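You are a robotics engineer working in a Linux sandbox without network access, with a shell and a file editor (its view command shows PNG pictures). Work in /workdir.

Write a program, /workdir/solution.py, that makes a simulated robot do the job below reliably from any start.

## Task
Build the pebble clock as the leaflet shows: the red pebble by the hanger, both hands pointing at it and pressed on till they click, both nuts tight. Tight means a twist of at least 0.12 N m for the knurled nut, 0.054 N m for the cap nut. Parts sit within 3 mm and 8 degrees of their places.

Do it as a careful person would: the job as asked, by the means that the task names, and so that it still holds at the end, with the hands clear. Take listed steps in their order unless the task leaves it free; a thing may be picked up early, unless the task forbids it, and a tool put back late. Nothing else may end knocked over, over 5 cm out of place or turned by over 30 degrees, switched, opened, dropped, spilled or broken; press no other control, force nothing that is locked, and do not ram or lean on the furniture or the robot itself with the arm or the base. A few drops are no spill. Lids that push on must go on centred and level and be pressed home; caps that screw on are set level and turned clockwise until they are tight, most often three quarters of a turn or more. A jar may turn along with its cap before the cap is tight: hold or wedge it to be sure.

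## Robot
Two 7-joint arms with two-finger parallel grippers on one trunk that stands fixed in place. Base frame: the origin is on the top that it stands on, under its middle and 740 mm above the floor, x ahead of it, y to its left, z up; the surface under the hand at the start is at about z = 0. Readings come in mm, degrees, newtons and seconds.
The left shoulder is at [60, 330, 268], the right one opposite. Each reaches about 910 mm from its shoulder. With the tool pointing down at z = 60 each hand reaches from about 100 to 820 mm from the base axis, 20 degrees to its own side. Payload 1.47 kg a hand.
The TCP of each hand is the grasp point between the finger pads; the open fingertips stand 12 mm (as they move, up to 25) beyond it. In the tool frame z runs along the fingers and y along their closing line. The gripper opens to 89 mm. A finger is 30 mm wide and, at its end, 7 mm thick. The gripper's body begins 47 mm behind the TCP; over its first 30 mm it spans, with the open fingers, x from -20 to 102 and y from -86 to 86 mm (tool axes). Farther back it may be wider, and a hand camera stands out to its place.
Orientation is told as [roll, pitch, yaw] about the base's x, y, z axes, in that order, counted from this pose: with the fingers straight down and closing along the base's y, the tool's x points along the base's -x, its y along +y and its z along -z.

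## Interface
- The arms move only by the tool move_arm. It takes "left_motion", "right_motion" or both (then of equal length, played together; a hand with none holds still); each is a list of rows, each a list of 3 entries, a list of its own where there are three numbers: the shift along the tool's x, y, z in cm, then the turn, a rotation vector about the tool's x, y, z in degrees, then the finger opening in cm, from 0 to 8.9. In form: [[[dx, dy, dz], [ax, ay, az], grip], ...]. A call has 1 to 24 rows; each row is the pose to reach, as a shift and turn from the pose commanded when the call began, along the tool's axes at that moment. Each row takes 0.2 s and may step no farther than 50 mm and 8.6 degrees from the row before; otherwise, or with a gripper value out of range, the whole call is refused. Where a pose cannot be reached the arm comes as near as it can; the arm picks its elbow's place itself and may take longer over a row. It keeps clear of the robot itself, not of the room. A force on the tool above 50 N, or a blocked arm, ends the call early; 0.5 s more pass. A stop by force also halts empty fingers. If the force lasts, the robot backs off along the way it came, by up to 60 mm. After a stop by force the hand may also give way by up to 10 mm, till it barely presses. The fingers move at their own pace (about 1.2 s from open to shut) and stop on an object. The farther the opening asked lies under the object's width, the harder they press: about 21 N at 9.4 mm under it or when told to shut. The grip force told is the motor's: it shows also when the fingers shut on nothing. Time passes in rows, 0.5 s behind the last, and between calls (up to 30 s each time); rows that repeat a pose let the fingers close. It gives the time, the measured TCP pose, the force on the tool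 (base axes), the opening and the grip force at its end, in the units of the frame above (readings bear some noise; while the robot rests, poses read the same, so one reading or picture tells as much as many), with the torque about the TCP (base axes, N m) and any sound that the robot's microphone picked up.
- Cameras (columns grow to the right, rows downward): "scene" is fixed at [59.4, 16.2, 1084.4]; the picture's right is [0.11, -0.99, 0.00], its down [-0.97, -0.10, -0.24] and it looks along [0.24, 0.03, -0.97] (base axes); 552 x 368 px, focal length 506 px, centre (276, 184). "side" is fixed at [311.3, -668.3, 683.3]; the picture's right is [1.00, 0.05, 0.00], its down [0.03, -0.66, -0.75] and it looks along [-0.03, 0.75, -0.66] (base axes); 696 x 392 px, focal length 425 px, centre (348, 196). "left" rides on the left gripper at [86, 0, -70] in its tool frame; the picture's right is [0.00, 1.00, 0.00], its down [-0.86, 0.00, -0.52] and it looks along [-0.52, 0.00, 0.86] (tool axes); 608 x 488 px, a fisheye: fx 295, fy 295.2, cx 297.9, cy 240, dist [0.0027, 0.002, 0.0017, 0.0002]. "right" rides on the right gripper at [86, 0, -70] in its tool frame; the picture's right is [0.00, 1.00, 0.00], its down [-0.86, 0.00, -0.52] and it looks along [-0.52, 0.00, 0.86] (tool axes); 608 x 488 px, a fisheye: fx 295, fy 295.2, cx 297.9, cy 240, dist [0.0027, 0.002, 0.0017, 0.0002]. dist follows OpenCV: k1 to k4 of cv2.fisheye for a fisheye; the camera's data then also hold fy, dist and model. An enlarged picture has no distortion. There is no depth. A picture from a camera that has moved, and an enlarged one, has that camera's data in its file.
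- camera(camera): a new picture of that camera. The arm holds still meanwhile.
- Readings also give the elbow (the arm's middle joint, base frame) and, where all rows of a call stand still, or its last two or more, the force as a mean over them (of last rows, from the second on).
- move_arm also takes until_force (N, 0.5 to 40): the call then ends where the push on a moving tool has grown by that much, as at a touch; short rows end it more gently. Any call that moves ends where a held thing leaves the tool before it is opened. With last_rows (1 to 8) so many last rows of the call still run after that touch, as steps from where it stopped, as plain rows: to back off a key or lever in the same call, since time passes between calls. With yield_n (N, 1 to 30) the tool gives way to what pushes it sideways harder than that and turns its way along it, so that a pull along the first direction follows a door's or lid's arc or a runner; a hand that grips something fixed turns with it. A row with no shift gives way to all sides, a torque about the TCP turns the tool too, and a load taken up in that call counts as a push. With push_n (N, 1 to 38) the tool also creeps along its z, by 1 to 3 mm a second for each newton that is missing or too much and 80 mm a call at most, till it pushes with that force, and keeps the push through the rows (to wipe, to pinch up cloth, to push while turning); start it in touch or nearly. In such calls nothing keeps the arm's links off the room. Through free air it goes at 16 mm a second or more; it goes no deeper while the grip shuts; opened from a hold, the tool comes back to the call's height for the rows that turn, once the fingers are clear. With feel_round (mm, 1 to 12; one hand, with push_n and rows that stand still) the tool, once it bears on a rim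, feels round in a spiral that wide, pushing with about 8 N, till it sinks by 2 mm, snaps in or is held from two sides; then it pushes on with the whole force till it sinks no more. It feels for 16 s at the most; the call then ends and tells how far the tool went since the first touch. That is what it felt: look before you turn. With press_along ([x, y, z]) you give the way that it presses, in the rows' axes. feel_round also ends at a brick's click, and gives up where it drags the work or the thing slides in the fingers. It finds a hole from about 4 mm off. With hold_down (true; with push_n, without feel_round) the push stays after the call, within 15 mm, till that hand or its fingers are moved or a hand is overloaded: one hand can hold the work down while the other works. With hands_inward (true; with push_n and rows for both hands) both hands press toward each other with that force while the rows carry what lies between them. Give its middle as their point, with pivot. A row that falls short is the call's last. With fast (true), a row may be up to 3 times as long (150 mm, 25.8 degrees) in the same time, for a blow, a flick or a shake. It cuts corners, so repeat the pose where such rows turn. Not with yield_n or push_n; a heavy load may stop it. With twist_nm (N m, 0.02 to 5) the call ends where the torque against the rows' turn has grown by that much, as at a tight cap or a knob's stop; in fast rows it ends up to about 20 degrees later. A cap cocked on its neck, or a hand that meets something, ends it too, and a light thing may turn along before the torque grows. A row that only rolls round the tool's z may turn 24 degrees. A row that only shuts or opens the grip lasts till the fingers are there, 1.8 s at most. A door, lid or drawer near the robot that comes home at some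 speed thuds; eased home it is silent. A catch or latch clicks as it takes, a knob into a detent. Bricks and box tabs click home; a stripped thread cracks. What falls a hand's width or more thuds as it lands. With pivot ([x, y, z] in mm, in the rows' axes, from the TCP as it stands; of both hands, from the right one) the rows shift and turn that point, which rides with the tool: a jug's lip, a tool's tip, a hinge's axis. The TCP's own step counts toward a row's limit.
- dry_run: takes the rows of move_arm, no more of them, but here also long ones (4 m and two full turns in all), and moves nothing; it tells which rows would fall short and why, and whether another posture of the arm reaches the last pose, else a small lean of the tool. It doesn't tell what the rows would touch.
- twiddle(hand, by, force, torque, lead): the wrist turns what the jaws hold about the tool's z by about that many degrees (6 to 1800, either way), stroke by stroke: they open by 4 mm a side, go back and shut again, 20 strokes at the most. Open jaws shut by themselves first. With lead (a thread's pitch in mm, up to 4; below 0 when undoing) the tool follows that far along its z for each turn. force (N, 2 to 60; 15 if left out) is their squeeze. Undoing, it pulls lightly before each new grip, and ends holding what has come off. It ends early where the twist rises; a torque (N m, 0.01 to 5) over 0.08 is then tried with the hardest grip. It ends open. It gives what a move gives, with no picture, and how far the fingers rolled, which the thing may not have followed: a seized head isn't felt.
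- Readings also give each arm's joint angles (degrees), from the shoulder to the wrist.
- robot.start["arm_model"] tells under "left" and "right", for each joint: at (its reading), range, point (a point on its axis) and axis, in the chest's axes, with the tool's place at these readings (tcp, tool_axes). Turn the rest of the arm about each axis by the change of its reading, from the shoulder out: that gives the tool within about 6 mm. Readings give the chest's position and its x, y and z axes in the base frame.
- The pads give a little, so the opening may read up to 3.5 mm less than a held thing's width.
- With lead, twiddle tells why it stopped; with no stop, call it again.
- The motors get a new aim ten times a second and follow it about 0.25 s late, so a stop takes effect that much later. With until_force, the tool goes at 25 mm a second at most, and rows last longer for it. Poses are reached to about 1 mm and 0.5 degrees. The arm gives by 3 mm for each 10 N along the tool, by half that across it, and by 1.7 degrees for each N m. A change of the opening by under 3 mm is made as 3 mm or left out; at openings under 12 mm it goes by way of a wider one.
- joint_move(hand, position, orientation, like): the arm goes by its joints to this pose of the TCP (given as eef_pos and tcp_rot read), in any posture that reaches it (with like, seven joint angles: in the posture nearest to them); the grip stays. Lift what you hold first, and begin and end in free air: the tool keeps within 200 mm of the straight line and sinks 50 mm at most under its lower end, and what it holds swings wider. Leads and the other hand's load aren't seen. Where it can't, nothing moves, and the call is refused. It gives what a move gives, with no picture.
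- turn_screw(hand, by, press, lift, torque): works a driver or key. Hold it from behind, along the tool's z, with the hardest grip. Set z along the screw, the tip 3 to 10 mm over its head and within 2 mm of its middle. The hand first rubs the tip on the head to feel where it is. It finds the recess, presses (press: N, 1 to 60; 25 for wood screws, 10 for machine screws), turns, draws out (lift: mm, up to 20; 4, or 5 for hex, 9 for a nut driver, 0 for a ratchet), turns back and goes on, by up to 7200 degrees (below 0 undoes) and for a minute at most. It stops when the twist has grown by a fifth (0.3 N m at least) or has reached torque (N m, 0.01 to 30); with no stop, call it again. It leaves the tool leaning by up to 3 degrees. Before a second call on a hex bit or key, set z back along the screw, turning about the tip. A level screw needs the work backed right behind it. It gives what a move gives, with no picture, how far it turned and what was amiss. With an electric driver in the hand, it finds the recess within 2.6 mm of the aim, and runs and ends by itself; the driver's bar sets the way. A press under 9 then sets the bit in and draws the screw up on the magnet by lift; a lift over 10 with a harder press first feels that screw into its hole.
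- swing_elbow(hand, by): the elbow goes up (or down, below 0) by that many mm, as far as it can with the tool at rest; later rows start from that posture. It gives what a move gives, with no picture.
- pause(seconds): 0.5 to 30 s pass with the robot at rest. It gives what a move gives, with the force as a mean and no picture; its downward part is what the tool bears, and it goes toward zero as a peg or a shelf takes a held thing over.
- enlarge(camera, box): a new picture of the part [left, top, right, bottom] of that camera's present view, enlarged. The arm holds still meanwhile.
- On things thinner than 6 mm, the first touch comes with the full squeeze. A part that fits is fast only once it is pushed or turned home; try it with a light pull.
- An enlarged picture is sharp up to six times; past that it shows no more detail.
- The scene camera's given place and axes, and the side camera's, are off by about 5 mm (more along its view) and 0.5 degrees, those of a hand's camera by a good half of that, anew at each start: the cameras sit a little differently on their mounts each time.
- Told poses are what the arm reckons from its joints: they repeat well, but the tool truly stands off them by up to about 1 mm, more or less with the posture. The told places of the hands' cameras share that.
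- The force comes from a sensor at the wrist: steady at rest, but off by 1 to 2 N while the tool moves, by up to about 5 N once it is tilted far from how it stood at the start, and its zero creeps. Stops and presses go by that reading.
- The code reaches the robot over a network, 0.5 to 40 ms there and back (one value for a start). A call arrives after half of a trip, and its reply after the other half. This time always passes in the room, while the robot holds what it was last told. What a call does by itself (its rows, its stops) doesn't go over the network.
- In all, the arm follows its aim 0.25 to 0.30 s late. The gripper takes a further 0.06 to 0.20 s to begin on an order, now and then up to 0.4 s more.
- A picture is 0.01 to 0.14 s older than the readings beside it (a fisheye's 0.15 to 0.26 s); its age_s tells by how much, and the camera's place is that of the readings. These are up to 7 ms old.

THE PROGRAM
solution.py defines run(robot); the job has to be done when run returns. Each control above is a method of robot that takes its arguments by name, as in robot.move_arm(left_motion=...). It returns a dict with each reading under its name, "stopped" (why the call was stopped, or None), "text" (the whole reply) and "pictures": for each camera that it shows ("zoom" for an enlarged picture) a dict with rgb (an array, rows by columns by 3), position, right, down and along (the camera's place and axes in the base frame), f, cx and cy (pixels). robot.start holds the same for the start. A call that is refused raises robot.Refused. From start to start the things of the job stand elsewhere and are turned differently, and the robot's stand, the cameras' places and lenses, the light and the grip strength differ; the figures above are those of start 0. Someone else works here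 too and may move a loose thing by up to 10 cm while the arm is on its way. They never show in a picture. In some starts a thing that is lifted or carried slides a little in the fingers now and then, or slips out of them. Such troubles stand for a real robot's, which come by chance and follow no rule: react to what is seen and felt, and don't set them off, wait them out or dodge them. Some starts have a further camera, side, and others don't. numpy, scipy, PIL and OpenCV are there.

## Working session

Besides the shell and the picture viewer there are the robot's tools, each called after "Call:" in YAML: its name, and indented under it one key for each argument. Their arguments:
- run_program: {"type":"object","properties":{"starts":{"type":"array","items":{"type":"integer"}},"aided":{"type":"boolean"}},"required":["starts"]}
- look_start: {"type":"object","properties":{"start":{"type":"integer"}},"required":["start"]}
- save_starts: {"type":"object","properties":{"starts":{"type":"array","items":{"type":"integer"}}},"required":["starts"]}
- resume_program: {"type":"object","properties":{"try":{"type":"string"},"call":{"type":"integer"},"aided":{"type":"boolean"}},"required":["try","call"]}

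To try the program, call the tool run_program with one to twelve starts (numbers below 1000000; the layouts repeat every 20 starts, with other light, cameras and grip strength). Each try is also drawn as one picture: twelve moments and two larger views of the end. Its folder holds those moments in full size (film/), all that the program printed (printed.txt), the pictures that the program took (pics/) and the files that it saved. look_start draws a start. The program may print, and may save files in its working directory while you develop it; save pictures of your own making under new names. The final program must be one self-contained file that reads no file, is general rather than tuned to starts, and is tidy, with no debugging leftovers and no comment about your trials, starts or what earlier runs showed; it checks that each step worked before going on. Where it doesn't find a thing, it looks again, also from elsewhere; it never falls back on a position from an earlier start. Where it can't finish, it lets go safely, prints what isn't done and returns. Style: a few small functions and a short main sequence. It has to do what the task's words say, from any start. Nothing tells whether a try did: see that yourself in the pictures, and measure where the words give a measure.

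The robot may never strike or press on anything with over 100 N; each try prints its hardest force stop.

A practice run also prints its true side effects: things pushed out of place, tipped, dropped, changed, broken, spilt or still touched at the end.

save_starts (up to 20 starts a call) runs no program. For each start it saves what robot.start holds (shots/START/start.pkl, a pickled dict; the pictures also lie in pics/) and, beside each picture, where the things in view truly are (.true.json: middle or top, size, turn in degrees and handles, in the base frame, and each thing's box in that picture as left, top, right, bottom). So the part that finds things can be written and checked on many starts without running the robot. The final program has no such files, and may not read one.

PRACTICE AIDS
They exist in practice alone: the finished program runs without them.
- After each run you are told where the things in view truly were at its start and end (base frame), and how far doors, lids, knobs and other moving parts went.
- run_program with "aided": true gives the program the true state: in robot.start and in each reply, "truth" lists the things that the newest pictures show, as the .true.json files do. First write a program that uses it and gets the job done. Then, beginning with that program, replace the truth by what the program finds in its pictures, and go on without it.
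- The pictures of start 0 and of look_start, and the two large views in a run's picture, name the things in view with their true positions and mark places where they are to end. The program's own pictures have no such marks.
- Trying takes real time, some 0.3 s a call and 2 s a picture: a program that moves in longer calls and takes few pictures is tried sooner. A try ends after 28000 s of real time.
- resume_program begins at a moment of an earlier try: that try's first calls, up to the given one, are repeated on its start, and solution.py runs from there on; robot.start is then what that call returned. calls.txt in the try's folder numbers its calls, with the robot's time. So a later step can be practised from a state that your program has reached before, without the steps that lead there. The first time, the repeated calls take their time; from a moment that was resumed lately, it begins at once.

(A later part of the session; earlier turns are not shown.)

```bash
cd /workdir && cat src/f_plan.py
```

```text
# ---------------------------------------------------------------- planning a move

LEANS = (-35, -28, -20, -10, 0, 10, 20, 30, 38, 46, 54)
GRIPS = grid((0, -3.5, 3.5, -7, 7, -9, 9, -10.7, 10.7, -12.5, 12.5),     # across the pads
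             (0, 1.2, 2, 3.2, 4.3, 5.4, 6.3, 7.2))                       # and into them
YAWS = np.arange(0, 360, 15.)


def closing_lines(part, round_piece):
    """Nearly level directions in which the fingers can close on the part."""
    axis = part.R[:, 2]
    lines = np.array([spin(yaw)[:, 0] for yaw in heading(np.cross(UP, axis) + [0, 1e-6, 0]) + YAWS])
    if 'hand' in part.kind:
        lines = np.array([part.R @ spin(FLAT + yaw)[:, 0] for yaw in YAWS])
    elif round_piece:
        lines -= np.outer(lines @ axis, axis)
    return [unit(y) for y in lines if np.linalg.norm(y) > .8 and abs(unit(y)[2]) < .5]


def grasps(part, space, piece=0, faces=False):
    """For each way of holding the tool: its places round a piece of the part, and their costs.

    A flat part on its edge can also be taken by the upper half of its faces."""
    axis, body = part.R[:, 2], part.pieces()[piece] + 4 * faces * UP
    middle = body.mean(0) if piece == PEG or faces else part.p
    for y in (axis, -axis) if faces else closing_lines(part, piece == PEG or part.kind.endswith('nut')):
        down = unit(y * y[2] - UP)
        level = np.c_[np.cross(y, down), y, down]
        coaxial = np.clip(np.degrees(np.arctan2(-axis @ level[:, 0], -axis @ down)), LEANS[0], LEANS[-1])
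        for lean in {*LEANS, round(coaxial)}:
            R = level @ rot([0, lean, 0])
            local = (body - middle) @ R
            low, high = local[:, 1].min(), local[:, 1].max()
            contacts = np.array([local[abs(local[:, 1] - side) < .4].mean(0) for side in (low, high)])
            hold = np.min([np.minimum(15 - abs(GRIPS[:, 0] + x), GRIPS[:, 1] - z) for x, _, z in contacts], 0)
            places = middle - np.c_[GRIPS[:, 0], np.full(len(GRIPS), -(low + high) / 2), TIP - GRIPS[:, 1]] @ R.T
            grasp = SimpleNamespace(R=R, lean=lean, piece=piece, width=high - low, opening=round(high - low + 9))
            grasp.hand = gripper_points(round(grasp.width), grasp.opening)
            costs = (space.crowding(places, R, grasp.hand) + np.where(hold > -.5, 45 * np.exp(-hold / 2.2), np.inf)
                     + dist(*contacts[:, ::2]) + abs(lean) / 8 + 40 * abs(y[2]) + abs(GRIPS[:, 0]) / 5)
            if piece == PEG:
                fingers = (places - part.p)[:, None] + grasp.hand[0] @ R.T
                costs[((fingers @ axis > -10.6) & (dist(fingers, 0) < 16)).any(1)] = np.inf
            if np.isfinite(costs).any():
                yield grasp, places, costs


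def seat_goals(table, seats, part, grasp):
    """How a part that is held this way can go onto one of the seats."""
    R, fit = upright(part.R), FITS[part.kind]
    askew = angle(grasp.R[:, 2], -part.R[:, 2])
    if part.kind.endswith('nut'):
        costs = np.where((askew < 3) & (GRIPS[:, 0] == 0), 0, np.inf)
    elif 'hand' in part.kind:
        costs = askew * .6 + 60 * (round(heading(grasp.R[:, 1] @ part.R) - FLAT) % 45 > 0)
    else:
        costs = askew * .2
    yaws = [table.dial.yaw - heading(R[:, 0])] if 'hand' in part.kind else YAWS
    places = np.array([table.dial.seat(*seat) for seat in seats])
    if askew < 60:
        yield costs, SimpleNamespace(R=R, places=places, yaws=yaws, reach=fit.reach, slack=fit.slack, seats=seats)


def rest_goals(spots, part, grasp):
    """How it can be laid on a free spot, so that it is easier to take from there."""
    y = grasp.R[:, 1]
    for lean, roll in [(lean, 0) for lean in {*LEANS, grasp.lean}] + [(0, -40), (0, 40)]:
        R = rot(unit(np.cross(y, UP)) * roll) @ rot(y * (lean - grasp.lean)) @ part.R
        height, tilt = -(np.vstack(SHAPES[part.kind]) @ R[2]).min(), angle(R[:, 2], UP)
        cost = min(5 * tilt, max(115 - tilt, 0) / 2) if 'pebble' in part.kind else tilt / 3 + 2 * max(tilt - 52, 0)
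        yield cost + (abs(lean) + abs(roll)) / 8, SimpleNamespace(
            R=R, places=spots + UP * (height + .3), yaws=YAWS, reach=height - 1.6, slack=6, seats=None)


def offer_goals(dial, side, part, grasp):
    """How the hand of one side, lying level, can hold a pebble out by its peg for the other hand."""
    for sign, height in ((1, 150), (-1, 195)):
        R = tool(90 * side * sign, 89 * sign) @ grasp.R.T @ part.R
        places = np.array([[x, dial.p[1] - 40 * side, height] for x in (290, 340)])
        if R[2, 2] > .6:
            yield angle(R[:, 2], UP) / 3, SimpleNamespace(R=R, places=places, yaws=range(-45, 46, 15),
                                                          reach=np.inf, slack=0, seats=None)


def free_spots(heights, near):
    """A few places on the bare table with room all round."""
    room = cv2.distanceTransform(np.uint8(heights == 0), cv2.DIST_L2, 5)
    spots, chosen = grid(range(130, 560, 15), range(-525, 530, 15), [0]), []
    reach = dist(abs(spots), [60, 330, 0])
    costs = np.maximum(85 - lookup(room, cells(spots)), 0) * 8 + np.maximum(340 - reach, 0) * 2 + dist(spots, near) / 2
    for spot in spots[np.argsort(costs)[:250]]:
        if len(chosen) < 5 and all(dist(spot, other) > 70 for other in chosen):
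            chosen.append(spot)
    return np.array(chosen)


def plan_move(arms, part, choices, goals, space, noise):
    """The best arm, grasp and tool pose for bringing the part to one of its goals."""
    def options():
        for grasp, places, costs in choices:
            for extra, goal in goals(part, grasp):
                turn = goal.R @ part.R.T
                below = -(grasp.hand[0] @ (turn @ grasp.R)[2]).min() - (places - part.p) @ turn[2]
                short = np.maximum(below - goal.reach, 0)
                total = np.where(short < goal.slack + .05, costs + extra + 3 * short, np.inf)
                k = total.argmin()
                yield total[k] + noise(), (grasp, places[k], goal, short[k])

    def access(arm, p, R, grasp):
        over = arm.above(p, R)
        return arm.strain(p, R) + arm.strain(over, R) / 2 + space.crowding(over, R, grasp.hand)

    def with_arm(grasp, p, goal, short):
        for arm in arms:
            yield access(arm, p, grasp.R, grasp) + 4 * arm.parked + noise(), (arm, grasp, p, goal, short)

    def with_place(arm, grasp, p, goal, short):
        for yaw in goal.yaws:
            turn = spin(yaw) @ goal.R @ part.R.T
            R, places = turn @ grasp.R, goal.places + UP * short + turn @ (p - part.p)
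            for k, cost in enumerate(space.crowding(places + UP, R, grasp.hand)):
                yield cost + abs(wrap(yaw)) / 40 + noise(), (SimpleNamespace(
                    arm=arm, part=part, grasp=grasp, pick=p, place=places[k], R=R, short=short,
                    seat=goal.seats and goal.seats[k]),)

    def reachable(plan):
        yield access(plan.arm, plan.place, plan.R, plan.grasp), plan

    return cheapest(options(), with_arm, with_place, reachable, limit=250)


def plan_part(arms, table, part, seats, noise, others=()):
    """Straight onto a seat where that is safe; else into the other hand, or to a free spot, lying better."""
    heights, around = table.heights(but=part), Space(table.heights(but=part, more=[*part.pieces()[1:], *others]))
    space, choices = Space(heights), list(grasps(part, around))
    if part.kind.endswith(('hand', 'knurled nut')) and abs(part.R[2, 2]) < .4:
        choices += grasps(part, space, faces=True)
    plans = [plan_move(arms, part, choices, functools.partial(seat_goals, table, seats), space, noise)]
    if plans[0][0] > 55 and 'pebble' in part.kind and part.tilt() > 70:
        pegs = list(grasps(part, space, PEG))
        plans += [plan_move([arm], part, pegs, functools.partial(offer_goals, table.dial, arm.side), space, noise)
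                  for arm in arms]
    if min(cost for cost, _ in plans) > 70:
        goals = functools.partial(rest_goals, free_spots(raise_to(heights.copy(), part.pieces()), part.p))
        cost, plan = plan_move(arms, part, choices, goals, space, noise)
        plans.append((cost + 40 + 30 * (len(plans) > 1), plan))
    return min(plans, key=lambda plan: plan[0])[1]


def plan_rest(table, plan, noise):
    """A tool pose for laying down a part that is in the fingers already."""
    heights, grasp = table.heights(), [(plan.grasp, plan.pick[None], np.zeros(1))]
    goals = functools.partial(rest_goals, free_spots(heights, plan.arm.pose()[0]))
    rest = plan_move([plan.arm], plan.part, grasp, goals, Space(heights), noise)[1]
    return (rest.place, rest.R) if rest else (plan.pick, plan.grasp.R)


def way_out(dial, part):
    """The shortest shift that frees a part which lies partly under the dial."""
    over = morph(fill(SIZE, [cells(s) for s in (dial.body(), *dial.solids())]), cv2.MORPH_DILATE, 7)
    for shift in np.vstack([circle(radius, 0) for radius in range(0, 40, 3)]):
        if part.p[2] < FACE and not lookup(over, cells(part.points() + shift)).any():
            return shift
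    return np.zeros(3)


def viewpoint(arm, space, target, views, noise):
    """A tool pose from which the camera sees the target freely and from a new side."""
    (p0, R0), hand = arm.pose(), gripper_points(OPEN, OPEN)

    def ways():
        for azimuth, elevation in grid(range(0, 360, 30), (45, 60, 78)):
            way = spin(azimuth) @ rot([0, -elevation, 0])[:, 0]
            alike = sum(max(55 - angle(way, view.p - target), 0) for view in views)
            yield space.obstruction(target, way) + 2 * alike + elevation / 10 + noise(), (azimuth, way)

    def poses(azimuth, way):
        for turn, lean, distance in grid((-40, 0, 40), (-20, 0), (200, 260)):
            R = tool(azimuth + 180 + turn, lean)
            p = target + way * distance - R @ CAMERA
            if angle(hand[0] - CAMERA, -way @ R).min() > 13:
                yield (distance - 200 - lean) / 5 + dist(p, p0) / 50, (p, R)

    def checked(p, R):
        yield space.crowding(p - 8 * UP, R, hand) + arm.strain(p, R, haste=.08), (p, R)

    return cheapest(ways(), poses, checked)[1]
```

Call:
run_program:
  starts: [79,60,61,63,65,69,70,72,74,76,77,99]
  aided: true

```text
start 79: the program ran to its end; ended at 1930 s after 1047 calls; force stops 0; side effects: none; picture: runs/046_start79/film.png
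truly, at the start (base frame, mm): clock dial middle [317.0, 106.0, 33.0], turned 173.0 degrees; pegged pebble middle [298.0, -156.0, 17.0], turned 62.0 degrees; pegged pebble middle [264.0, 416.0, 23.0], turned 85.0 degrees; pegged pebble middle [264.0, 360.0, 23.0], turned -155.0 degrees; pegged pebble middle [330.0, -205.0, 24.0], turned 12.0 degrees; pegged pebble middle [264.0, 304.0, 23.0], turned 43.0 degrees; pegged pebble middle [320.0, 416.0, 23.0], turned -129.0 degrees; pegged pebble middle [464.0, -126.0, 14.0], turned -74.0 degrees; pegged pebble middle [320.0, 360.0, 23.0], turned -136.0 degrees; pegged pebble middle [320.0, 304.0, 23.0], turned 129.0 degrees; pegged pebble middle [387.0, -207.0, 24.0], turned -99.0 degrees; pegged pebble middle [376.0, 416.0, 23.0], turned 177.0 degrees; pegged pebble middle [376.0, 360.0, 23.0], turned -177.0 degrees; knurled nut middle [271.0, -151.0, 18.0], turned 93.0 degrees; hour hand middle [189.0, -101.0, 13.0], turned -114.0 degrees; minute hand middle [278.0, -337.0, 5.0], turned 93.0 degrees
truly, at the end (base frame, mm): clock dial middle [316.0, 107.0, 33.0], turned 174.0 degrees; pegged pebble middle [311.0, 54.0, 38.0], turned 6.0 degrees; pegged pebble middle [379.0, 148.0, 37.0], turned 51.0 degrees; pegged pebble middle [371.0, 82.0, 37.0], turned -158.0 degrees; pegged pebble middle [250.0, 129.0, 38.0], turned -2.0 degrees; pegged pebble middle [291.0, 184.0, 37.0], turned 43.0 degrees; pegged pebble middle [358.0, 177.0, 37.0], turned -114.0 degrees; pegged pebble middle [325.0, 189.0, 38.0], turned -89.0 degrees; pegged pebble middle [262.0, 162.0, 37.0], turned -156.0 degrees; pegged pebble middle [277.0, 68.0, 37.0], turned 133.0 degrees; pegged pebble middle [385.0, 115.0, 38.0], turned -72.0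 degrees; pegged pebble middle [345.0, 59.0, 37.0], turned 165.0 degrees; pegged pebble middle [255.0, 94.0, 37.0], turned -162.0 degrees; knurled nut middle [317.0, 122.0, 38.0], turned 125.0 degrees; hour hand middle [315.0, 106.0, 48.0], turned 173.0 degrees; minute hand middle [315.0, 98.0, 57.0], turned 174.0 degrees
the dial has moved x1
The clock is built. x1
2234  1930 end

start 60: the program ran to its end; ended at 1658 s after 857 calls; force stops 0; side effects: none; picture: runs/046_start60/film.png
truly, at the start (base frame, mm): clock dial middle [315.0, 71.0, 33.0], turned -95.0 degrees; pegged pebble middle [360.0, -212.0, 24.0], turned -168.0 degrees; pegged pebble middle [264.0, 366.0, 23.0], turned 85.0 degrees; pegged pebble middle [264.0, 310.0, 23.0], turned -155.0 degrees; pegged pebble middle [300.0, -285.0, 17.0], turned 76.0 degrees; pegged pebble middle [264.0, 254.0, 23.0], turned 43.0 degrees; pegged pebble middle [320.0, 366.0, 23.0], turned -129.0 degrees; pegged pebble middle [402.0, -136.0, 14.0], turned -154.0 degrees; pegged pebble middle [320.0, 310.0, 23.0], turned -136.0 degrees; pegged pebble middle [320.0, 254.0, 23.0], turned 129.0 degrees; pegged pebble middle [399.0, -284.0, 24.0], turned -113.0 degrees; pegged pebble middle [376.0, 366.0, 23.0], turned 177.0 degrees; pegged pebble middle [376.0, 310.0, 23.0], turned -177.0 degrees; knurled nut middle [300.0, -203.0, 18.0], turned 74.0 degrees; hour hand middle [229.0, -96.0, 5.0], turned -125.0 degrees; minute hand middle [214.0, -297.0, 15.0], turned -55.0 degrees
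truly, at the end (base frame, mm): clock dial middle [314.0, 68.0, 33.0], turned -95.0 degrees; pegged pebble middle [366.0, 65.0, 38.0], turned 163.0 degrees; pegged pebble middle [355.0, 31.0, 37.0], turned 130.0 degrees; pegged pebble middle [360.0, 99.0, 37.0], turned -170.0 degrees; pegged pebble middle [293.0, 2.0, 38.0], turned 0.0 degrees; pegged pebble middle [260.0, 13.0, 37.0], turned 42.0 degrees; pegged pebble middle [339.0, 125.0, 37.0], turned -159.0 degrees; pegged pebble middle [306.0, 138.0, 38.0], turned -154.0 degrees; pegged pebble middle [270.0, 131.0, 37.0], turned -137.0 degrees; pegged pebble middle [329.0, 9.0, 37.0], turned 130.0 degrees; pegged pebble middle [233.0, 76.0, 38.0], turned -128.0 degrees; pegged pebble middle [237.0, 41.0, 37.0], turned -120.0 degrees; pegged pebble middle [244.0, 109.0, 37.0], turned -157.0 degrees; knurled nut middle [300.0, 69.0, 38.0], turned 76.0 degrees; hour hand middle [315.0, 68.0, 48.0], turned -96.0 degrees; minute hand middle [323.0, 67.0, 57.0], turned -95.0 degrees
The clock is built. x1
1982  1657 end

start 61: the program ran to its end; ended at 1757 s after 913 calls; force stops 0; side effects: none; picture: runs/046_start61/film.png
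truly, at the start (base frame, mm): clock dial middle [228.0, 94.0, 33.0], turned 70.0 degrees; pegged pebble middle [311.0, -72.0, 14.0], turned -39.0 degrees; pegged pebble middle [214.0, 416.0, 23.0], turned 85.0 degrees; pegged pebble middle [214.0, 360.0, 23.0], turned -155.0 degrees; pegged pebble middle [299.0, -210.0, 24.0], turned 14.0 degrees; pegged pebble middle [214.0, 304.0, 23.0], turned 43.0 degrees; pegged pebble middle [270.0, 416.0, 23.0], turned -129.0 degrees; pegged pebble middle [393.0, -159.0, 14.0], turned 136.0 degrees; pegged pebble middle [270.0, 360.0, 23.0], turned -136.0 degrees; pegged pebble middle [270.0, 304.0, 23.0], turned 129.0 degrees; pegged pebble middle [405.0, -235.0, 14.0], turned 7.0 degrees; pegged pebble middle [326.0, 416.0, 23.0], turned 177.0 degrees; pegged pebble middle [326.0, 360.0, 23.0], turned -177.0 degrees; knurled nut middle [240.0, -158.0, 18.0], turned 90.0 degrees; hour hand middle [228.0, -106.0, 13.0], turned -26.0 degrees; minute hand middle [228.0, -322.0, 5.0], turned 127.0 degrees
truly, at the end (base frame, mm): clock dial middle [227.0, 93.0, 33.0], turned 70.0 degrees; pegged pebble middle [177.0, 112.0, 38.0], turned 102.0 degrees; pegged pebble middle [252.0, 22.0, 37.0], turned 163.0 degrees; pegged pebble middle [283.0, 36.0, 37.0], turned -97.0 degrees; pegged pebble middle [263.0, 151.0, 38.0], turned 46.0 degrees; pegged pebble middle [229.0, 154.0, 37.0], turned 43.0 degrees; pegged pebble middle [292.0, 132.0, 37.0], turned -162.0 degrees; pegged pebble middle [217.0, 24.0, 38.0], turned 167.0 degrees; pegged pebble middle [307.0, 100.0, 37.0], turned -165.0 degrees; pegged pebble middle [189.0, 44.0, 37.0], turned 130.0 degrees; pegged pebble middle [303.0, 65.0, 38.0], turned 9.0 degrees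; pegged pebble middle [174.0, 76.0, 37.0], turned -168.0 degrees; pegged pebble middle [197.0, 140.0, 37.0], turned -162.0 degrees; knurled nut middle [240.0, 88.0, 38.0], turned 89.0 degrees; hour hand middle [226.0, 93.0, 48.0], turned 71.0 degrees; minute hand middle [218.0, 96.0, 57.0], turned 70.0 degrees
the black pebble is no longer where it was x1
The clock is built. x1
2129  1757 end

start 63: the program ran to its end; ended at 1496 s after 791 calls; force stops 0; side effects: none; picture: runs/046_start63/film.png
truly, at the start (base frame, mm): clock dial middle [341.0, 68.0, 33.0], turned -95.0 degrees; pegged pebble middle [341.0, -223.0, 24.0], turned -157.0 degrees; pegged pebble middle [264.0, 366.0, 23.0], turned 85.0 degrees; pegged pebble middle [264.0, 310.0, 23.0], turned -155.0 degrees; pegged pebble middle [336.0, -282.0, 24.0], turned 9.0 degrees; pegged pebble middle [264.0, 254.0, 23.0], turned 43.0 degrees; pegged pebble middle [320.0, 366.0, 23.0], turned -129.0 degrees; pegged pebble middle [417.0, -111.0, 14.0], turned 42.0 degrees; pegged pebble middle [320.0, 310.0, 23.0], turned -136.0 degrees; pegged pebble middle [320.0, 254.0, 23.0], turned 129.0 degrees; pegged pebble middle [480.0, -230.0, 14.0], turned 42.0 degrees; pegged pebble middle [376.0, 366.0, 23.0], turned 177.0 degrees; pegged pebble middle [376.0, 310.0, 23.0], turned -177.0 degrees; knurled nut middle [281.0, -226.0, 18.0], turned 86.0 degrees; hour hand middle [227.0, -155.0, 13.0], turned -60.0 degrees; minute hand middle [244.0, -332.0, 13.0], turned -96.0 degrees
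truly, at the end (base frame, mm): clock dial middle [342.0, 70.0, 33.0], turned -95.0 degrees; pegged pebble middle [395.0, 66.0, 38.0], turned -157.0 degrees; pegged pebble middle [299.0, 132.0, 37.0], turned 86.0 degrees; pegged pebble middle [289.0, 16.0, 37.0], turned -157.0 degrees; pegged pebble middle [322.0, 4.0, 38.0], turned 24.0 degrees; pegged pebble middle [272.0, 110.0, 37.0], turned 34.0 degrees; pegged pebble middle [266.0, 42.0, 37.0], turned -107.0 degrees; pegged pebble middle [260.0, 77.0, 38.0], turned 27.0 degrees; pegged pebble middle [366.0, 127.0, 37.0], turned -121.0 degrees; pegged pebble middle [357.0, 10.0, 37.0], turned 115.0 degrees; pegged pebble middle [332.0, 139.0, 38.0], turned 100.0 degrees; pegged pebble middle [389.0, 101.0, 37.0], turned -153.0 degrees; pegged pebble middle [383.0, 32.0, 37.0], turned -176.0 degrees; knurled nut middle [327.0, 71.0, 38.0], turned 86.0 degrees; hour hand middle [343.0, 70.0, 48.0], turned -94.0 degrees; minute hand middle [351.0, 68.0, 57.0], turned -98.0 degrees
The clock is built. x1
1782  1496 end

start 65: the program ran to its end; ended at 1658 s after 867 calls; force stops 0; side effects: none; picture: runs/046_start65/film.png
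truly, at the start (base frame, mm): clock dial middle [326.0, 55.0, 33.0], turned -85.0 degrees; pegged pebble middle [349.0, -200.0, 24.0], turned -152.0 degrees; pegged pebble middle [264.0, 366.0, 23.0], turned 85.0 degrees; pegged pebble middle [264.0, 310.0, 23.0], turned -155.0 degrees; pegged pebble middle [349.0, -260.0, 24.0], turned 14.0 degrees; pegged pebble middle [264.0, 254.0, 23.0], turned 43.0 degrees; pegged pebble middle [320.0, 366.0, 23.0], turned -129.0 degrees; pegged pebble middle [444.0, -192.0, 14.0], turned -139.0 degrees; pegged pebble middle [320.0, 310.0, 23.0], turned -136.0 degrees; pegged pebble middle [320.0, 254.0, 23.0], turned 129.0 degrees; pegged pebble middle [496.0, -234.0, 14.0], turned -3.0 degrees; pegged pebble middle [376.0, 366.0, 23.0], turned 177.0 degrees; pegged pebble middle [376.0, 310.0, 23.0], turned -177.0 degrees; knurled nut middle [290.0, -208.0, 18.0], turned 90.0 degrees; hour hand middle [215.0, -104.0, 5.0], turned -80.0 degrees; minute hand middle [230.0, -367.0, 5.0], turned 173.0 degrees
truly, at the end (base frame, mm): clock dial middle [326.0, 55.0, 33.0], turned -85.0 degrees; pegged pebble middle [379.0, 61.0, 38.0], turned 177.0 degrees; pegged pebble middle [274.0, 110.0, 37.0], turned 86.0 degrees; pegged pebble middle [283.0, -6.0, 37.0], turned -154.0 degrees; pegged pebble middle [244.0, 49.0, 38.0], turned 14.0 degrees; pegged pebble middle [368.0, 93.0, 37.0], turned 43.0 degrees; pegged pebble middle [250.0, 84.0, 37.0], turned -158.0 degrees; pegged pebble middle [318.0, -14.0, 38.0], turned 161.0 degrees; pegged pebble middle [340.0, 115.0, 37.0], turned -56.0 degrees; pegged pebble middle [351.0, -2.0, 37.0], turned 129.0 degrees; pegged pebble middle [306.0, 122.0, 38.0], turned 156.0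 degrees; pegged pebble middle [374.0, 25.0, 37.0], turned -167.0 degrees; pegged pebble middle [256.0, 16.0, 37.0], turned -178.0 degrees; knurled nut middle [312.0, 54.0, 38.0], turned 93.0 degrees; hour hand middle [327.0, 56.0, 48.0], turned -83.0 degrees; minute hand middle [335.0, 56.0, 57.0], turned -85.0 degrees
The clock is built. x1
1966  1657 end

start 69: the program ran to its end; ended at 1536 s after 800 calls; force stops 0; side effects: none; picture: runs/046_start69/film.png
truly, at the start (base frame, mm): clock dial middle [341.0, 37.0, 33.0], turned -91.0 degrees; pegged pebble middle [349.0, -200.0, 24.0], turned -152.0 degrees; pegged pebble middle [264.0, 366.0, 23.0], turned 85.0 degrees; pegged pebble middle [264.0, 310.0, 23.0], turned -155.0 degrees; pegged pebble middle [349.0, -260.0, 24.0], turned 14.0 degrees; pegged pebble middle [264.0, 254.0, 23.0], turned 43.0 degrees; pegged pebble middle [320.0, 366.0, 23.0], turned -129.0 degrees; pegged pebble middle [421.0, -158.0, 22.0], turned 92.0 degrees; pegged pebble middle [320.0, 310.0, 23.0], turned -136.0 degrees; pegged pebble middle [320.0, 254.0, 23.0], turned 129.0 degrees; pegged pebble middle [457.0, -240.0, 14.0], turned 17.0 degrees; pegged pebble middle [376.0, 366.0, 23.0], turned 177.0 degrees; pegged pebble middle [376.0, 310.0, 23.0], turned -177.0 degrees; knurled nut middle [290.0, -208.0, 18.0], turned 90.0 degrees; hour hand middle [241.0, -125.0, 10.0], turned -17.0 degrees; minute hand middle [290.0, -396.0, 5.0], turned -93.0 degrees
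truly, at the end (base frame, mm): clock dial middle [338.0, 32.0, 33.0], turned -90.0 degrees; pegged pebble middle [391.0, 31.0, 38.0], turned -122.0 degrees; pegged pebble middle [383.0, -2.0, 37.0], turned 100.0 degrees; pegged pebble middle [289.0, 91.0, 37.0], turned -160.0 degrees; pegged pebble middle [255.0, 32.0, 38.0], turned 13.0 degrees; pegged pebble middle [382.0, 65.0, 37.0], turned 42.0 degrees; pegged pebble middle [264.0, 66.0, 37.0], turned -156.0 degrees; pegged pebble middle [323.0, -36.0, 38.0], turned 94.0 degrees; pegged pebble middle [357.0, 90.0, 37.0], turned -74.0 degrees; pegged pebble middle [289.0, -28.0, 37.0], turned 132.0 degrees; pegged pebble middle [322.0, 100.0, 38.0], turned -43.0 degrees; pegged pebble middle [264.0, -3.0, 37.0], turned 175.0 degrees; pegged pebble middle [358.0, -27.0, 37.0], turned 154.0 degrees; knurled nut middle [323.0, 32.0, 38.0], turned 95.0 degrees; hour hand middle [338.0, 32.0, 48.0], turned -90.0 degrees; minute hand middle [346.0, 31.0, 57.0], turned -93.0 degrees
The clock is built. x1
1890  1535 end

start 70: the program ran to its end; ended at 1762 s after 929 calls; force stops 0; side effects: none; picture: runs/046_start70/film.png
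truly, at the start (base frame, mm): clock dial middle [296.0, 48.0, 33.0], turned -92.0 degrees; pegged pebble middle [358.0, -221.0, 24.0], turned -157.0 degrees; pegged pebble middle [264.0, 366.0, 23.0], turned 85.0 degrees; pegged pebble middle [264.0, 310.0, 23.0], turned -155.0 degrees; pegged pebble middle [353.0, -281.0, 24.0], turned 9.0 degrees; pegged pebble middle [264.0, 254.0, 23.0], turned 43.0 degrees; pegged pebble middle [320.0, 366.0, 23.0], turned -129.0 degrees; pegged pebble middle [401.0, -106.0, 14.0], turned 96.0 degrees; pegged pebble middle [320.0, 310.0, 23.0], turned -136.0 degrees; pegged pebble middle [320.0, 254.0, 23.0], turned 129.0 degrees; pegged pebble middle [456.0, -306.0, 14.0], turned 55.0 degrees; pegged pebble middle [376.0, 366.0, 23.0], turned 177.0 degrees; pegged pebble middle [376.0, 310.0, 23.0], turned -177.0 degrees; knurled nut middle [298.0, -224.0, 18.0], turned 86.0 degrees; hour hand middle [203.0, -142.0, 6.0], turned 95.0 degrees; minute hand middle [226.0, -308.0, 13.0], turned -81.0 degrees
truly, at the end (base frame, mm): clock dial middle [295.0, 48.0, 33.0], turned -93.0 degrees; pegged pebble middle [348.0, 45.0, 38.0], turned -128.0 degrees; pegged pebble middle [337.0, 12.0, 37.0], turned 95.0 degrees; pegged pebble middle [249.0, 109.0, 37.0], turned -156.0 degrees; pegged pebble middle [212.0, 51.0, 38.0], turned 8.0 degrees; pegged pebble middle [244.0, -10.0, 37.0], turned 44.0 degrees; pegged pebble middle [220.0, 17.0, 37.0], turned -109.0 degrees; pegged pebble middle [283.0, 115.0, 38.0], turned 113.0 degrees; pegged pebble middle [223.0, 85.0, 37.0], turned -136.0 degrees; pegged pebble middle [317.0, 106.0, 37.0], turned 133.0 degrees; pegged pebble middle [277.0, -20.0, 38.0], turned 14.0 degrees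; pegged pebble middle [340.0, 80.0, 37.0], turned -168.0 degrees; pegged pebble middle [312.0, -12.0, 37.0], turned 164.0 degrees; knurled nut middle [280.0, 48.0, 38.0], turned 89.0 degrees; hour hand middle [295.0, 47.0, 48.0], turned -93.0 degrees; minute hand middle [303.0, 48.0, 57.0], turned -92.0 degrees
a part is out of reach x1
The clock is built. x1
2091  1762 end

start 72: the program ran to its end; ended at 1557 s after 806 calls; force stops 0; side effects: none; picture: runs/046_start72/film.png
truly, at the start (base frame, mm): clock dial middle [307.0, 40.0, 33.0], turned -89.0 degrees; pegged pebble middle [349.0, -200.0, 24.0], turned -152.0 degrees; pegged pebble middle [264.0, 366.0, 23.0], turned 85.0 degrees; pegged pebble middle [264.0, 310.0, 23.0], turned -155.0 degrees; pegged pebble middle [349.0, -260.0, 24.0], turned 14.0 degrees; pegged pebble middle [264.0, 254.0, 23.0], turned 43.0 degrees; pegged pebble middle [320.0, 366.0, 23.0], turned -129.0 degrees; pegged pebble middle [398.0, -147.0, 22.0], turned -104.0 degrees; pegged pebble middle [320.0, 310.0, 23.0], turned -136.0 degrees; pegged pebble middle [320.0, 254.0, 23.0], turned 129.0 degrees; pegged pebble middle [454.0, -225.0, 14.0], turned -64.0 degrees; pegged pebble middle [376.0, 366.0, 23.0], turned 177.0 degrees; pegged pebble middle [376.0, 310.0, 23.0], turned -177.0 degrees; knurled nut middle [290.0, -208.0, 18.0], turned 90.0 degrees; hour hand middle [237.0, -116.0, 5.0], turned 69.0 degrees; minute hand middle [341.0, -368.0, 5.0], turned 157.0 degrees
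truly, at the end (base frame, mm): clock dial middle [306.0, 40.0, 33.0], turned -89.0 degrees; pegged pebble middle [360.0, 41.0, 38.0], turned 178.0 degrees; pegged pebble middle [350.0, 74.0, 37.0], turned 54.0 degrees; pegged pebble middle [259.0, -18.0, 37.0], turned -155.0 degrees; pegged pebble middle [292.0, -28.0, 38.0], turned 15.0 degrees; pegged pebble middle [351.0, 6.0, 37.0], turned 46.0 degrees; pegged pebble middle [233.0, 74.0, 37.0], turned -157.0 degrees; pegged pebble middle [291.0, 108.0, 38.0], turned -89.0 degrees; pegged pebble middle [233.0, 6.0, 37.0], turned -102.0 degrees; pegged pebble middle [257.0, 99.0, 37.0], turned 130.0 degrees; pegged pebble middle [224.0, 40.0, 38.0], turned -64.0 degrees; pegged pebble middle [326.0, -18.0, 37.0], turned 163.0 degrees; pegged pebble middle [325.0, 100.0, 37.0], turned 110.0 degrees; knurled nut middle [292.0, 40.0, 38.0], turned 87.0 degrees; hour hand middle [307.0, 40.0, 48.0], turned -89.0 degrees; minute hand middle [315.0, 41.0, 57.0], turned -88.0 degrees
The clock is built. x1
1846  1556 end

start 74: the program ran to its end; ended at 1701 s after 920 calls; force stops 0; side effects: none; picture: runs/046_start74/film.png
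truly, at the start (base frame, mm): clock dial middle [326.0, 30.0, 33.0], turned 8.0 degrees; pegged pebble middle [349.0, -200.0, 24.0], turned -152.0 degrees; pegged pebble middle [264.0, 366.0, 23.0], turned 85.0 degrees; pegged pebble middle [264.0, 310.0, 23.0], turned -155.0 degrees; pegged pebble middle [349.0, -260.0, 24.0], turned 14.0 degrees; pegged pebble middle [264.0, 254.0, 23.0], turned 43.0 degrees; pegged pebble middle [320.0, 366.0, 23.0], turned -129.0 degrees; pegged pebble middle [465.0, -180.0, 14.0], turned -19.0 degrees; pegged pebble middle [320.0, 310.0, 23.0], turned -136.0 degrees; pegged pebble middle [320.0, 254.0, 23.0], turned 129.0 degrees; pegged pebble middle [446.0, -267.0, 14.0], turned -90.0 degrees; pegged pebble middle [376.0, 366.0, 23.0], turned 177.0 degrees; pegged pebble middle [376.0, 310.0, 23.0], turned -177.0 degrees; knurled nut middle [290.0, -208.0, 18.0], turned 90.0 degrees; hour hand middle [242.0, -160.0, 13.0], turned -1.0 degrees; minute hand middle [268.0, -430.0, 5.0], turned -173.0 degrees
truly, at the end (base frame, mm): clock dial middle [327.0, 30.0, 33.0], turned 8.0 degrees; pegged pebble middle [319.0, 84.0, 38.0], turned -116.0 degrees; pegged pebble middle [287.0, 69.0, 37.0], turned 84.0 degrees; pegged pebble middle [304.0, -47.0, 37.0], turned -42.0 degrees; pegged pebble middle [261.0, 6.0, 38.0], turned 14.0 degrees; pegged pebble middle [393.0, -10.0, 37.0], turned 46.0 degrees; pegged pebble middle [383.0, 58.0, 37.0], turned -145.0 degrees; pegged pebble middle [397.0, 25.0, 38.0], turned -4.0 degrees; pegged pebble middle [354.0, 80.0, 37.0], turned 135.0 degrees; pegged pebble middle [277.0, -25.0, 37.0], turned 115.0 degrees; pegged pebble middle [339.0, -50.0, 38.0], turned -73.0 degrees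; pegged pebble middle [371.0, -38.0, 37.0], turned 132.0 degrees; pegged pebble middle [266.0, 41.0, 37.0], turned -146.0 degrees; knurled nut middle [329.0, 16.0, 38.0], turned 118.0 degrees; hour hand middle [326.0, 31.0, 48.0], turned 13.0 degrees; minute hand middle [327.0, 39.0, 57.0], turned 5.0 degrees
the part slipped out of the fingers x1
the cap nut is not in the fingers x1
The clock is built. x1
2067  1701 end

start 76: the program ran to its end; ended at 1648 s after 858 calls; force stops 0; side effects: none; picture: runs/046_start76/film.png
truly, at the start (base frame, mm): clock dial middle [333.0, 68.0, 33.0], turned -88.0 degrees; pegged pebble middle [351.0, -215.0, 24.0], turned -149.0 degrees; pegged pebble middle [264.0, 366.0, 23.0], turned 85.0 degrees; pegged pebble middle [264.0, 310.0, 23.0], turned -155.0 degrees; pegged pebble middle [354.0, -275.0, 24.0], turned 17.0 degrees; pegged pebble middle [264.0, 254.0, 23.0], turned 43.0 degrees; pegged pebble middle [320.0, 366.0, 23.0], turned -129.0 degrees; pegged pebble middle [467.0, -73.0, 10.0], turned -81.0 degrees; pegged pebble middle [320.0, 310.0, 23.0], turned -136.0 degrees; pegged pebble middle [320.0, 254.0, 23.0], turned 129.0 degrees; pegged pebble middle [458.0, -252.0, 14.0], turned 51.0 degrees; pegged pebble middle [376.0, 366.0, 23.0], turned 177.0 degrees; pegged pebble middle [376.0, 310.0, 23.0], turned -177.0 degrees; knurled nut middle [292.0, -226.0, 18.0], turned 93.0 degrees; hour hand middle [154.0, -77.0, 5.0], turned -66.0 degrees; minute hand middle [254.0, -357.0, 10.0], turned 12.0 degrees
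truly, at the end (base frame, mm): clock dial middle [334.0, 69.0, 33.0], turned -88.0 degrees; pegged pebble middle [387.0, 71.0, 38.0], turned -177.0 degrees; pegged pebble middle [284.0, 126.0, 37.0], turned 100.0 degrees; pegged pebble middle [377.0, 105.0, 37.0], turned -156.0 degrees; pegged pebble middle [316.0, 136.0, 38.0], turned -42.0 degrees; pegged pebble middle [379.0, 36.0, 37.0], turned 30.0 degrees; pegged pebble middle [259.0, 101.0, 37.0], turned -139.0 degrees; pegged pebble middle [322.0, 1.0, 38.0], turned -87.0 degrees; pegged pebble middle [262.0, 33.0, 37.0], turned -101.0 degrees; pegged pebble middle [288.0, 9.0, 37.0], turned 131.0 degrees; pegged pebble middle [251.0, 66.0, 38.0], turned 51.0 degrees; pegged pebble middle [356.0, 10.0, 37.0], turned 147.0 degrees; pegged pebble middle [351.0, 129.0, 37.0], turned -67.0 degrees; knurled nut middle [319.0, 68.0, 38.0], turned 91.0 degrees; hour hand middle [335.0, 69.0, 48.0], turned -89.0 degrees; minute hand middle [343.0, 69.0, 57.0], turned -88.0 degrees
the minute hand is not in the fingers x1
The clock is built. x1
1936  1647 end

start 77: the program ran to its end; ended at 1526 s after 804 calls; force stops 0; side effects: none; picture: runs/046_start77/film.png
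truly, at the start (base frame, mm): clock dial middle [298.0, 44.0, 33.0], turned -94.0 degrees; pegged pebble middle [349.0, -200.0, 24.0], turned -152.0 degrees; pegged pebble middle [264.0, 366.0, 23.0], turned 85.0 degrees; pegged pebble middle [264.0, 310.0, 23.0], turned -155.0 degrees; pegged pebble middle [349.0, -260.0, 24.0], turned 14.0 degrees; pegged pebble middle [264.0, 254.0, 23.0], turned 43.0 degrees; pegged pebble middle [320.0, 366.0, 23.0], turned -129.0 degrees; pegged pebble middle [470.0, -119.0, 14.0], turned -160.0 degrees; pegged pebble middle [320.0, 310.0, 23.0], turned -136.0 degrees; pegged pebble middle [320.0, 254.0, 23.0], turned 129.0 degrees; pegged pebble middle [463.0, -294.0, 9.0], turned 124.0 degrees; pegged pebble middle [376.0, 366.0, 23.0], turned 177.0 degrees; pegged pebble middle [376.0, 310.0, 23.0], turned -177.0 degrees; knurled nut middle [290.0, -208.0, 18.0], turned 90.0 degrees; hour hand middle [130.0, -171.0, 5.0], turned 141.0 degrees; minute hand middle [255.0, -302.0, 13.0], turned -90.0 degrees
truly, at the end (base frame, mm): clock dial middle [296.0, 42.0, 33.0], turned -94.0 degrees; pegged pebble middle [349.0, 39.0, 38.0], turned 180.0 degrees; pegged pebble middle [338.0, 6.0, 37.0], turned 145.0 degrees; pegged pebble middle [225.0, 82.0, 37.0], turned -155.0 degrees; pegged pebble middle [277.0, -24.0, 38.0], turned 13.0 degrees; pegged pebble middle [244.0, -13.0, 37.0], turned 43.0 degrees; pegged pebble middle [220.0, 14.0, 37.0], turned -105.0 degrees; pegged pebble middle [214.0, 49.0, 38.0], turned -161.0 degrees; pegged pebble middle [343.0, 73.0, 37.0], turned -119.0 degrees; pegged pebble middle [319.0, 101.0, 37.0], turned 132.0 degrees; pegged pebble middle [287.0, 111.0, 38.0], turned 109.0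 degrees; pegged pebble middle [312.0, -17.0, 37.0], turned 149.0 degrees; pegged pebble middle [252.0, 105.0, 37.0], turned 169.0 degrees; knurled nut middle [281.0, 43.0, 38.0], turned 82.0 degrees; hour hand middle [297.0, 42.0, 48.0], turned -94.0 degrees; minute hand middle [305.0, 42.0, 57.0], turned -94.0 degrees
The clock is built. x1
1911  1526 end

start 99: the program ran to its end; ended at 1652 s after 895 calls; force stops 0; side effects: none; picture: runs/046_start99/film.png
truly, at the start (base frame, mm): clock dial middle [317.0, 106.0, 33.0], turned 173.0 degrees; pegged pebble middle [298.0, -156.0, 17.0], turned 62.0 degrees; pegged pebble middle [264.0, 416.0, 23.0], turned 85.0 degrees; pegged pebble middle [264.0, 360.0, 23.0], turned -155.0 degrees; pegged pebble middle [330.0, -205.0, 24.0], turned 12.0 degrees; pegged pebble middle [264.0, 304.0, 23.0], turned 43.0 degrees; pegged pebble middle [320.0, 416.0, 23.0], turned -129.0 degrees; pegged pebble middle [464.0, -126.0, 14.0], turned -74.0 degrees; pegged pebble middle [320.0, 360.0, 23.0], turned -136.0 degrees; pegged pebble middle [320.0, 304.0, 23.0], turned 129.0 degrees; pegged pebble middle [387.0, -207.0, 24.0], turned -99.0 degrees; pegged pebble middle [376.0, 416.0, 23.0], turned 177.0 degrees; pegged pebble middle [376.0, 360.0, 23.0], turned -177.0 degrees; knurled nut middle [271.0, -151.0, 18.0], turned 93.0 degrees; hour hand middle [189.0, -101.0, 13.0], turned -114.0 degrees; minute hand middle [278.0, -337.0, 5.0], turned 93.0 degrees
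truly, at the end (base frame, mm): clock dial middle [317.0, 106.0, 33.0], turned 173.0 degrees; pegged pebble middle [312.0, 52.0, 38.0], turned 38.0 degrees; pegged pebble middle [345.0, 58.0, 37.0], turned -103.0 degrees; pegged pebble middle [291.0, 182.0, 37.0], turned -158.0 degrees; pegged pebble middle [251.0, 127.0, 38.0], turned -4.0 degrees; pegged pebble middle [278.0, 65.0, 37.0], turned 42.0 degrees; pegged pebble middle [359.0, 174.0, 37.0], turned -113.0 degrees; pegged pebble middle [326.0, 189.0, 38.0], turned -31.0 degrees; pegged pebble middle [381.0, 147.0, 37.0], turned -115.0 degrees; pegged pebble middle [374.0, 80.0, 37.0], turned 128.0 degrees; pegged pebble middle [386.0, 112.0, 38.0], turned -84.0 degrees; pegged pebble middle [256.0, 93.0, 37.0], turned -152.0 degrees; pegged pebble middle [264.0, 161.0, 37.0], turned -176.0 degrees; knurled nut middle [318.0, 120.0, 38.0], turned 99.0 degrees; hour hand middle [317.0, 105.0, 48.0], turned 176.0 degrees; minute hand middle [316.0, 97.0, 57.0], turned 173.0 degrees
the knurled nut is not in the fingers x1
The clock is built. x1
2013  1651 end
```

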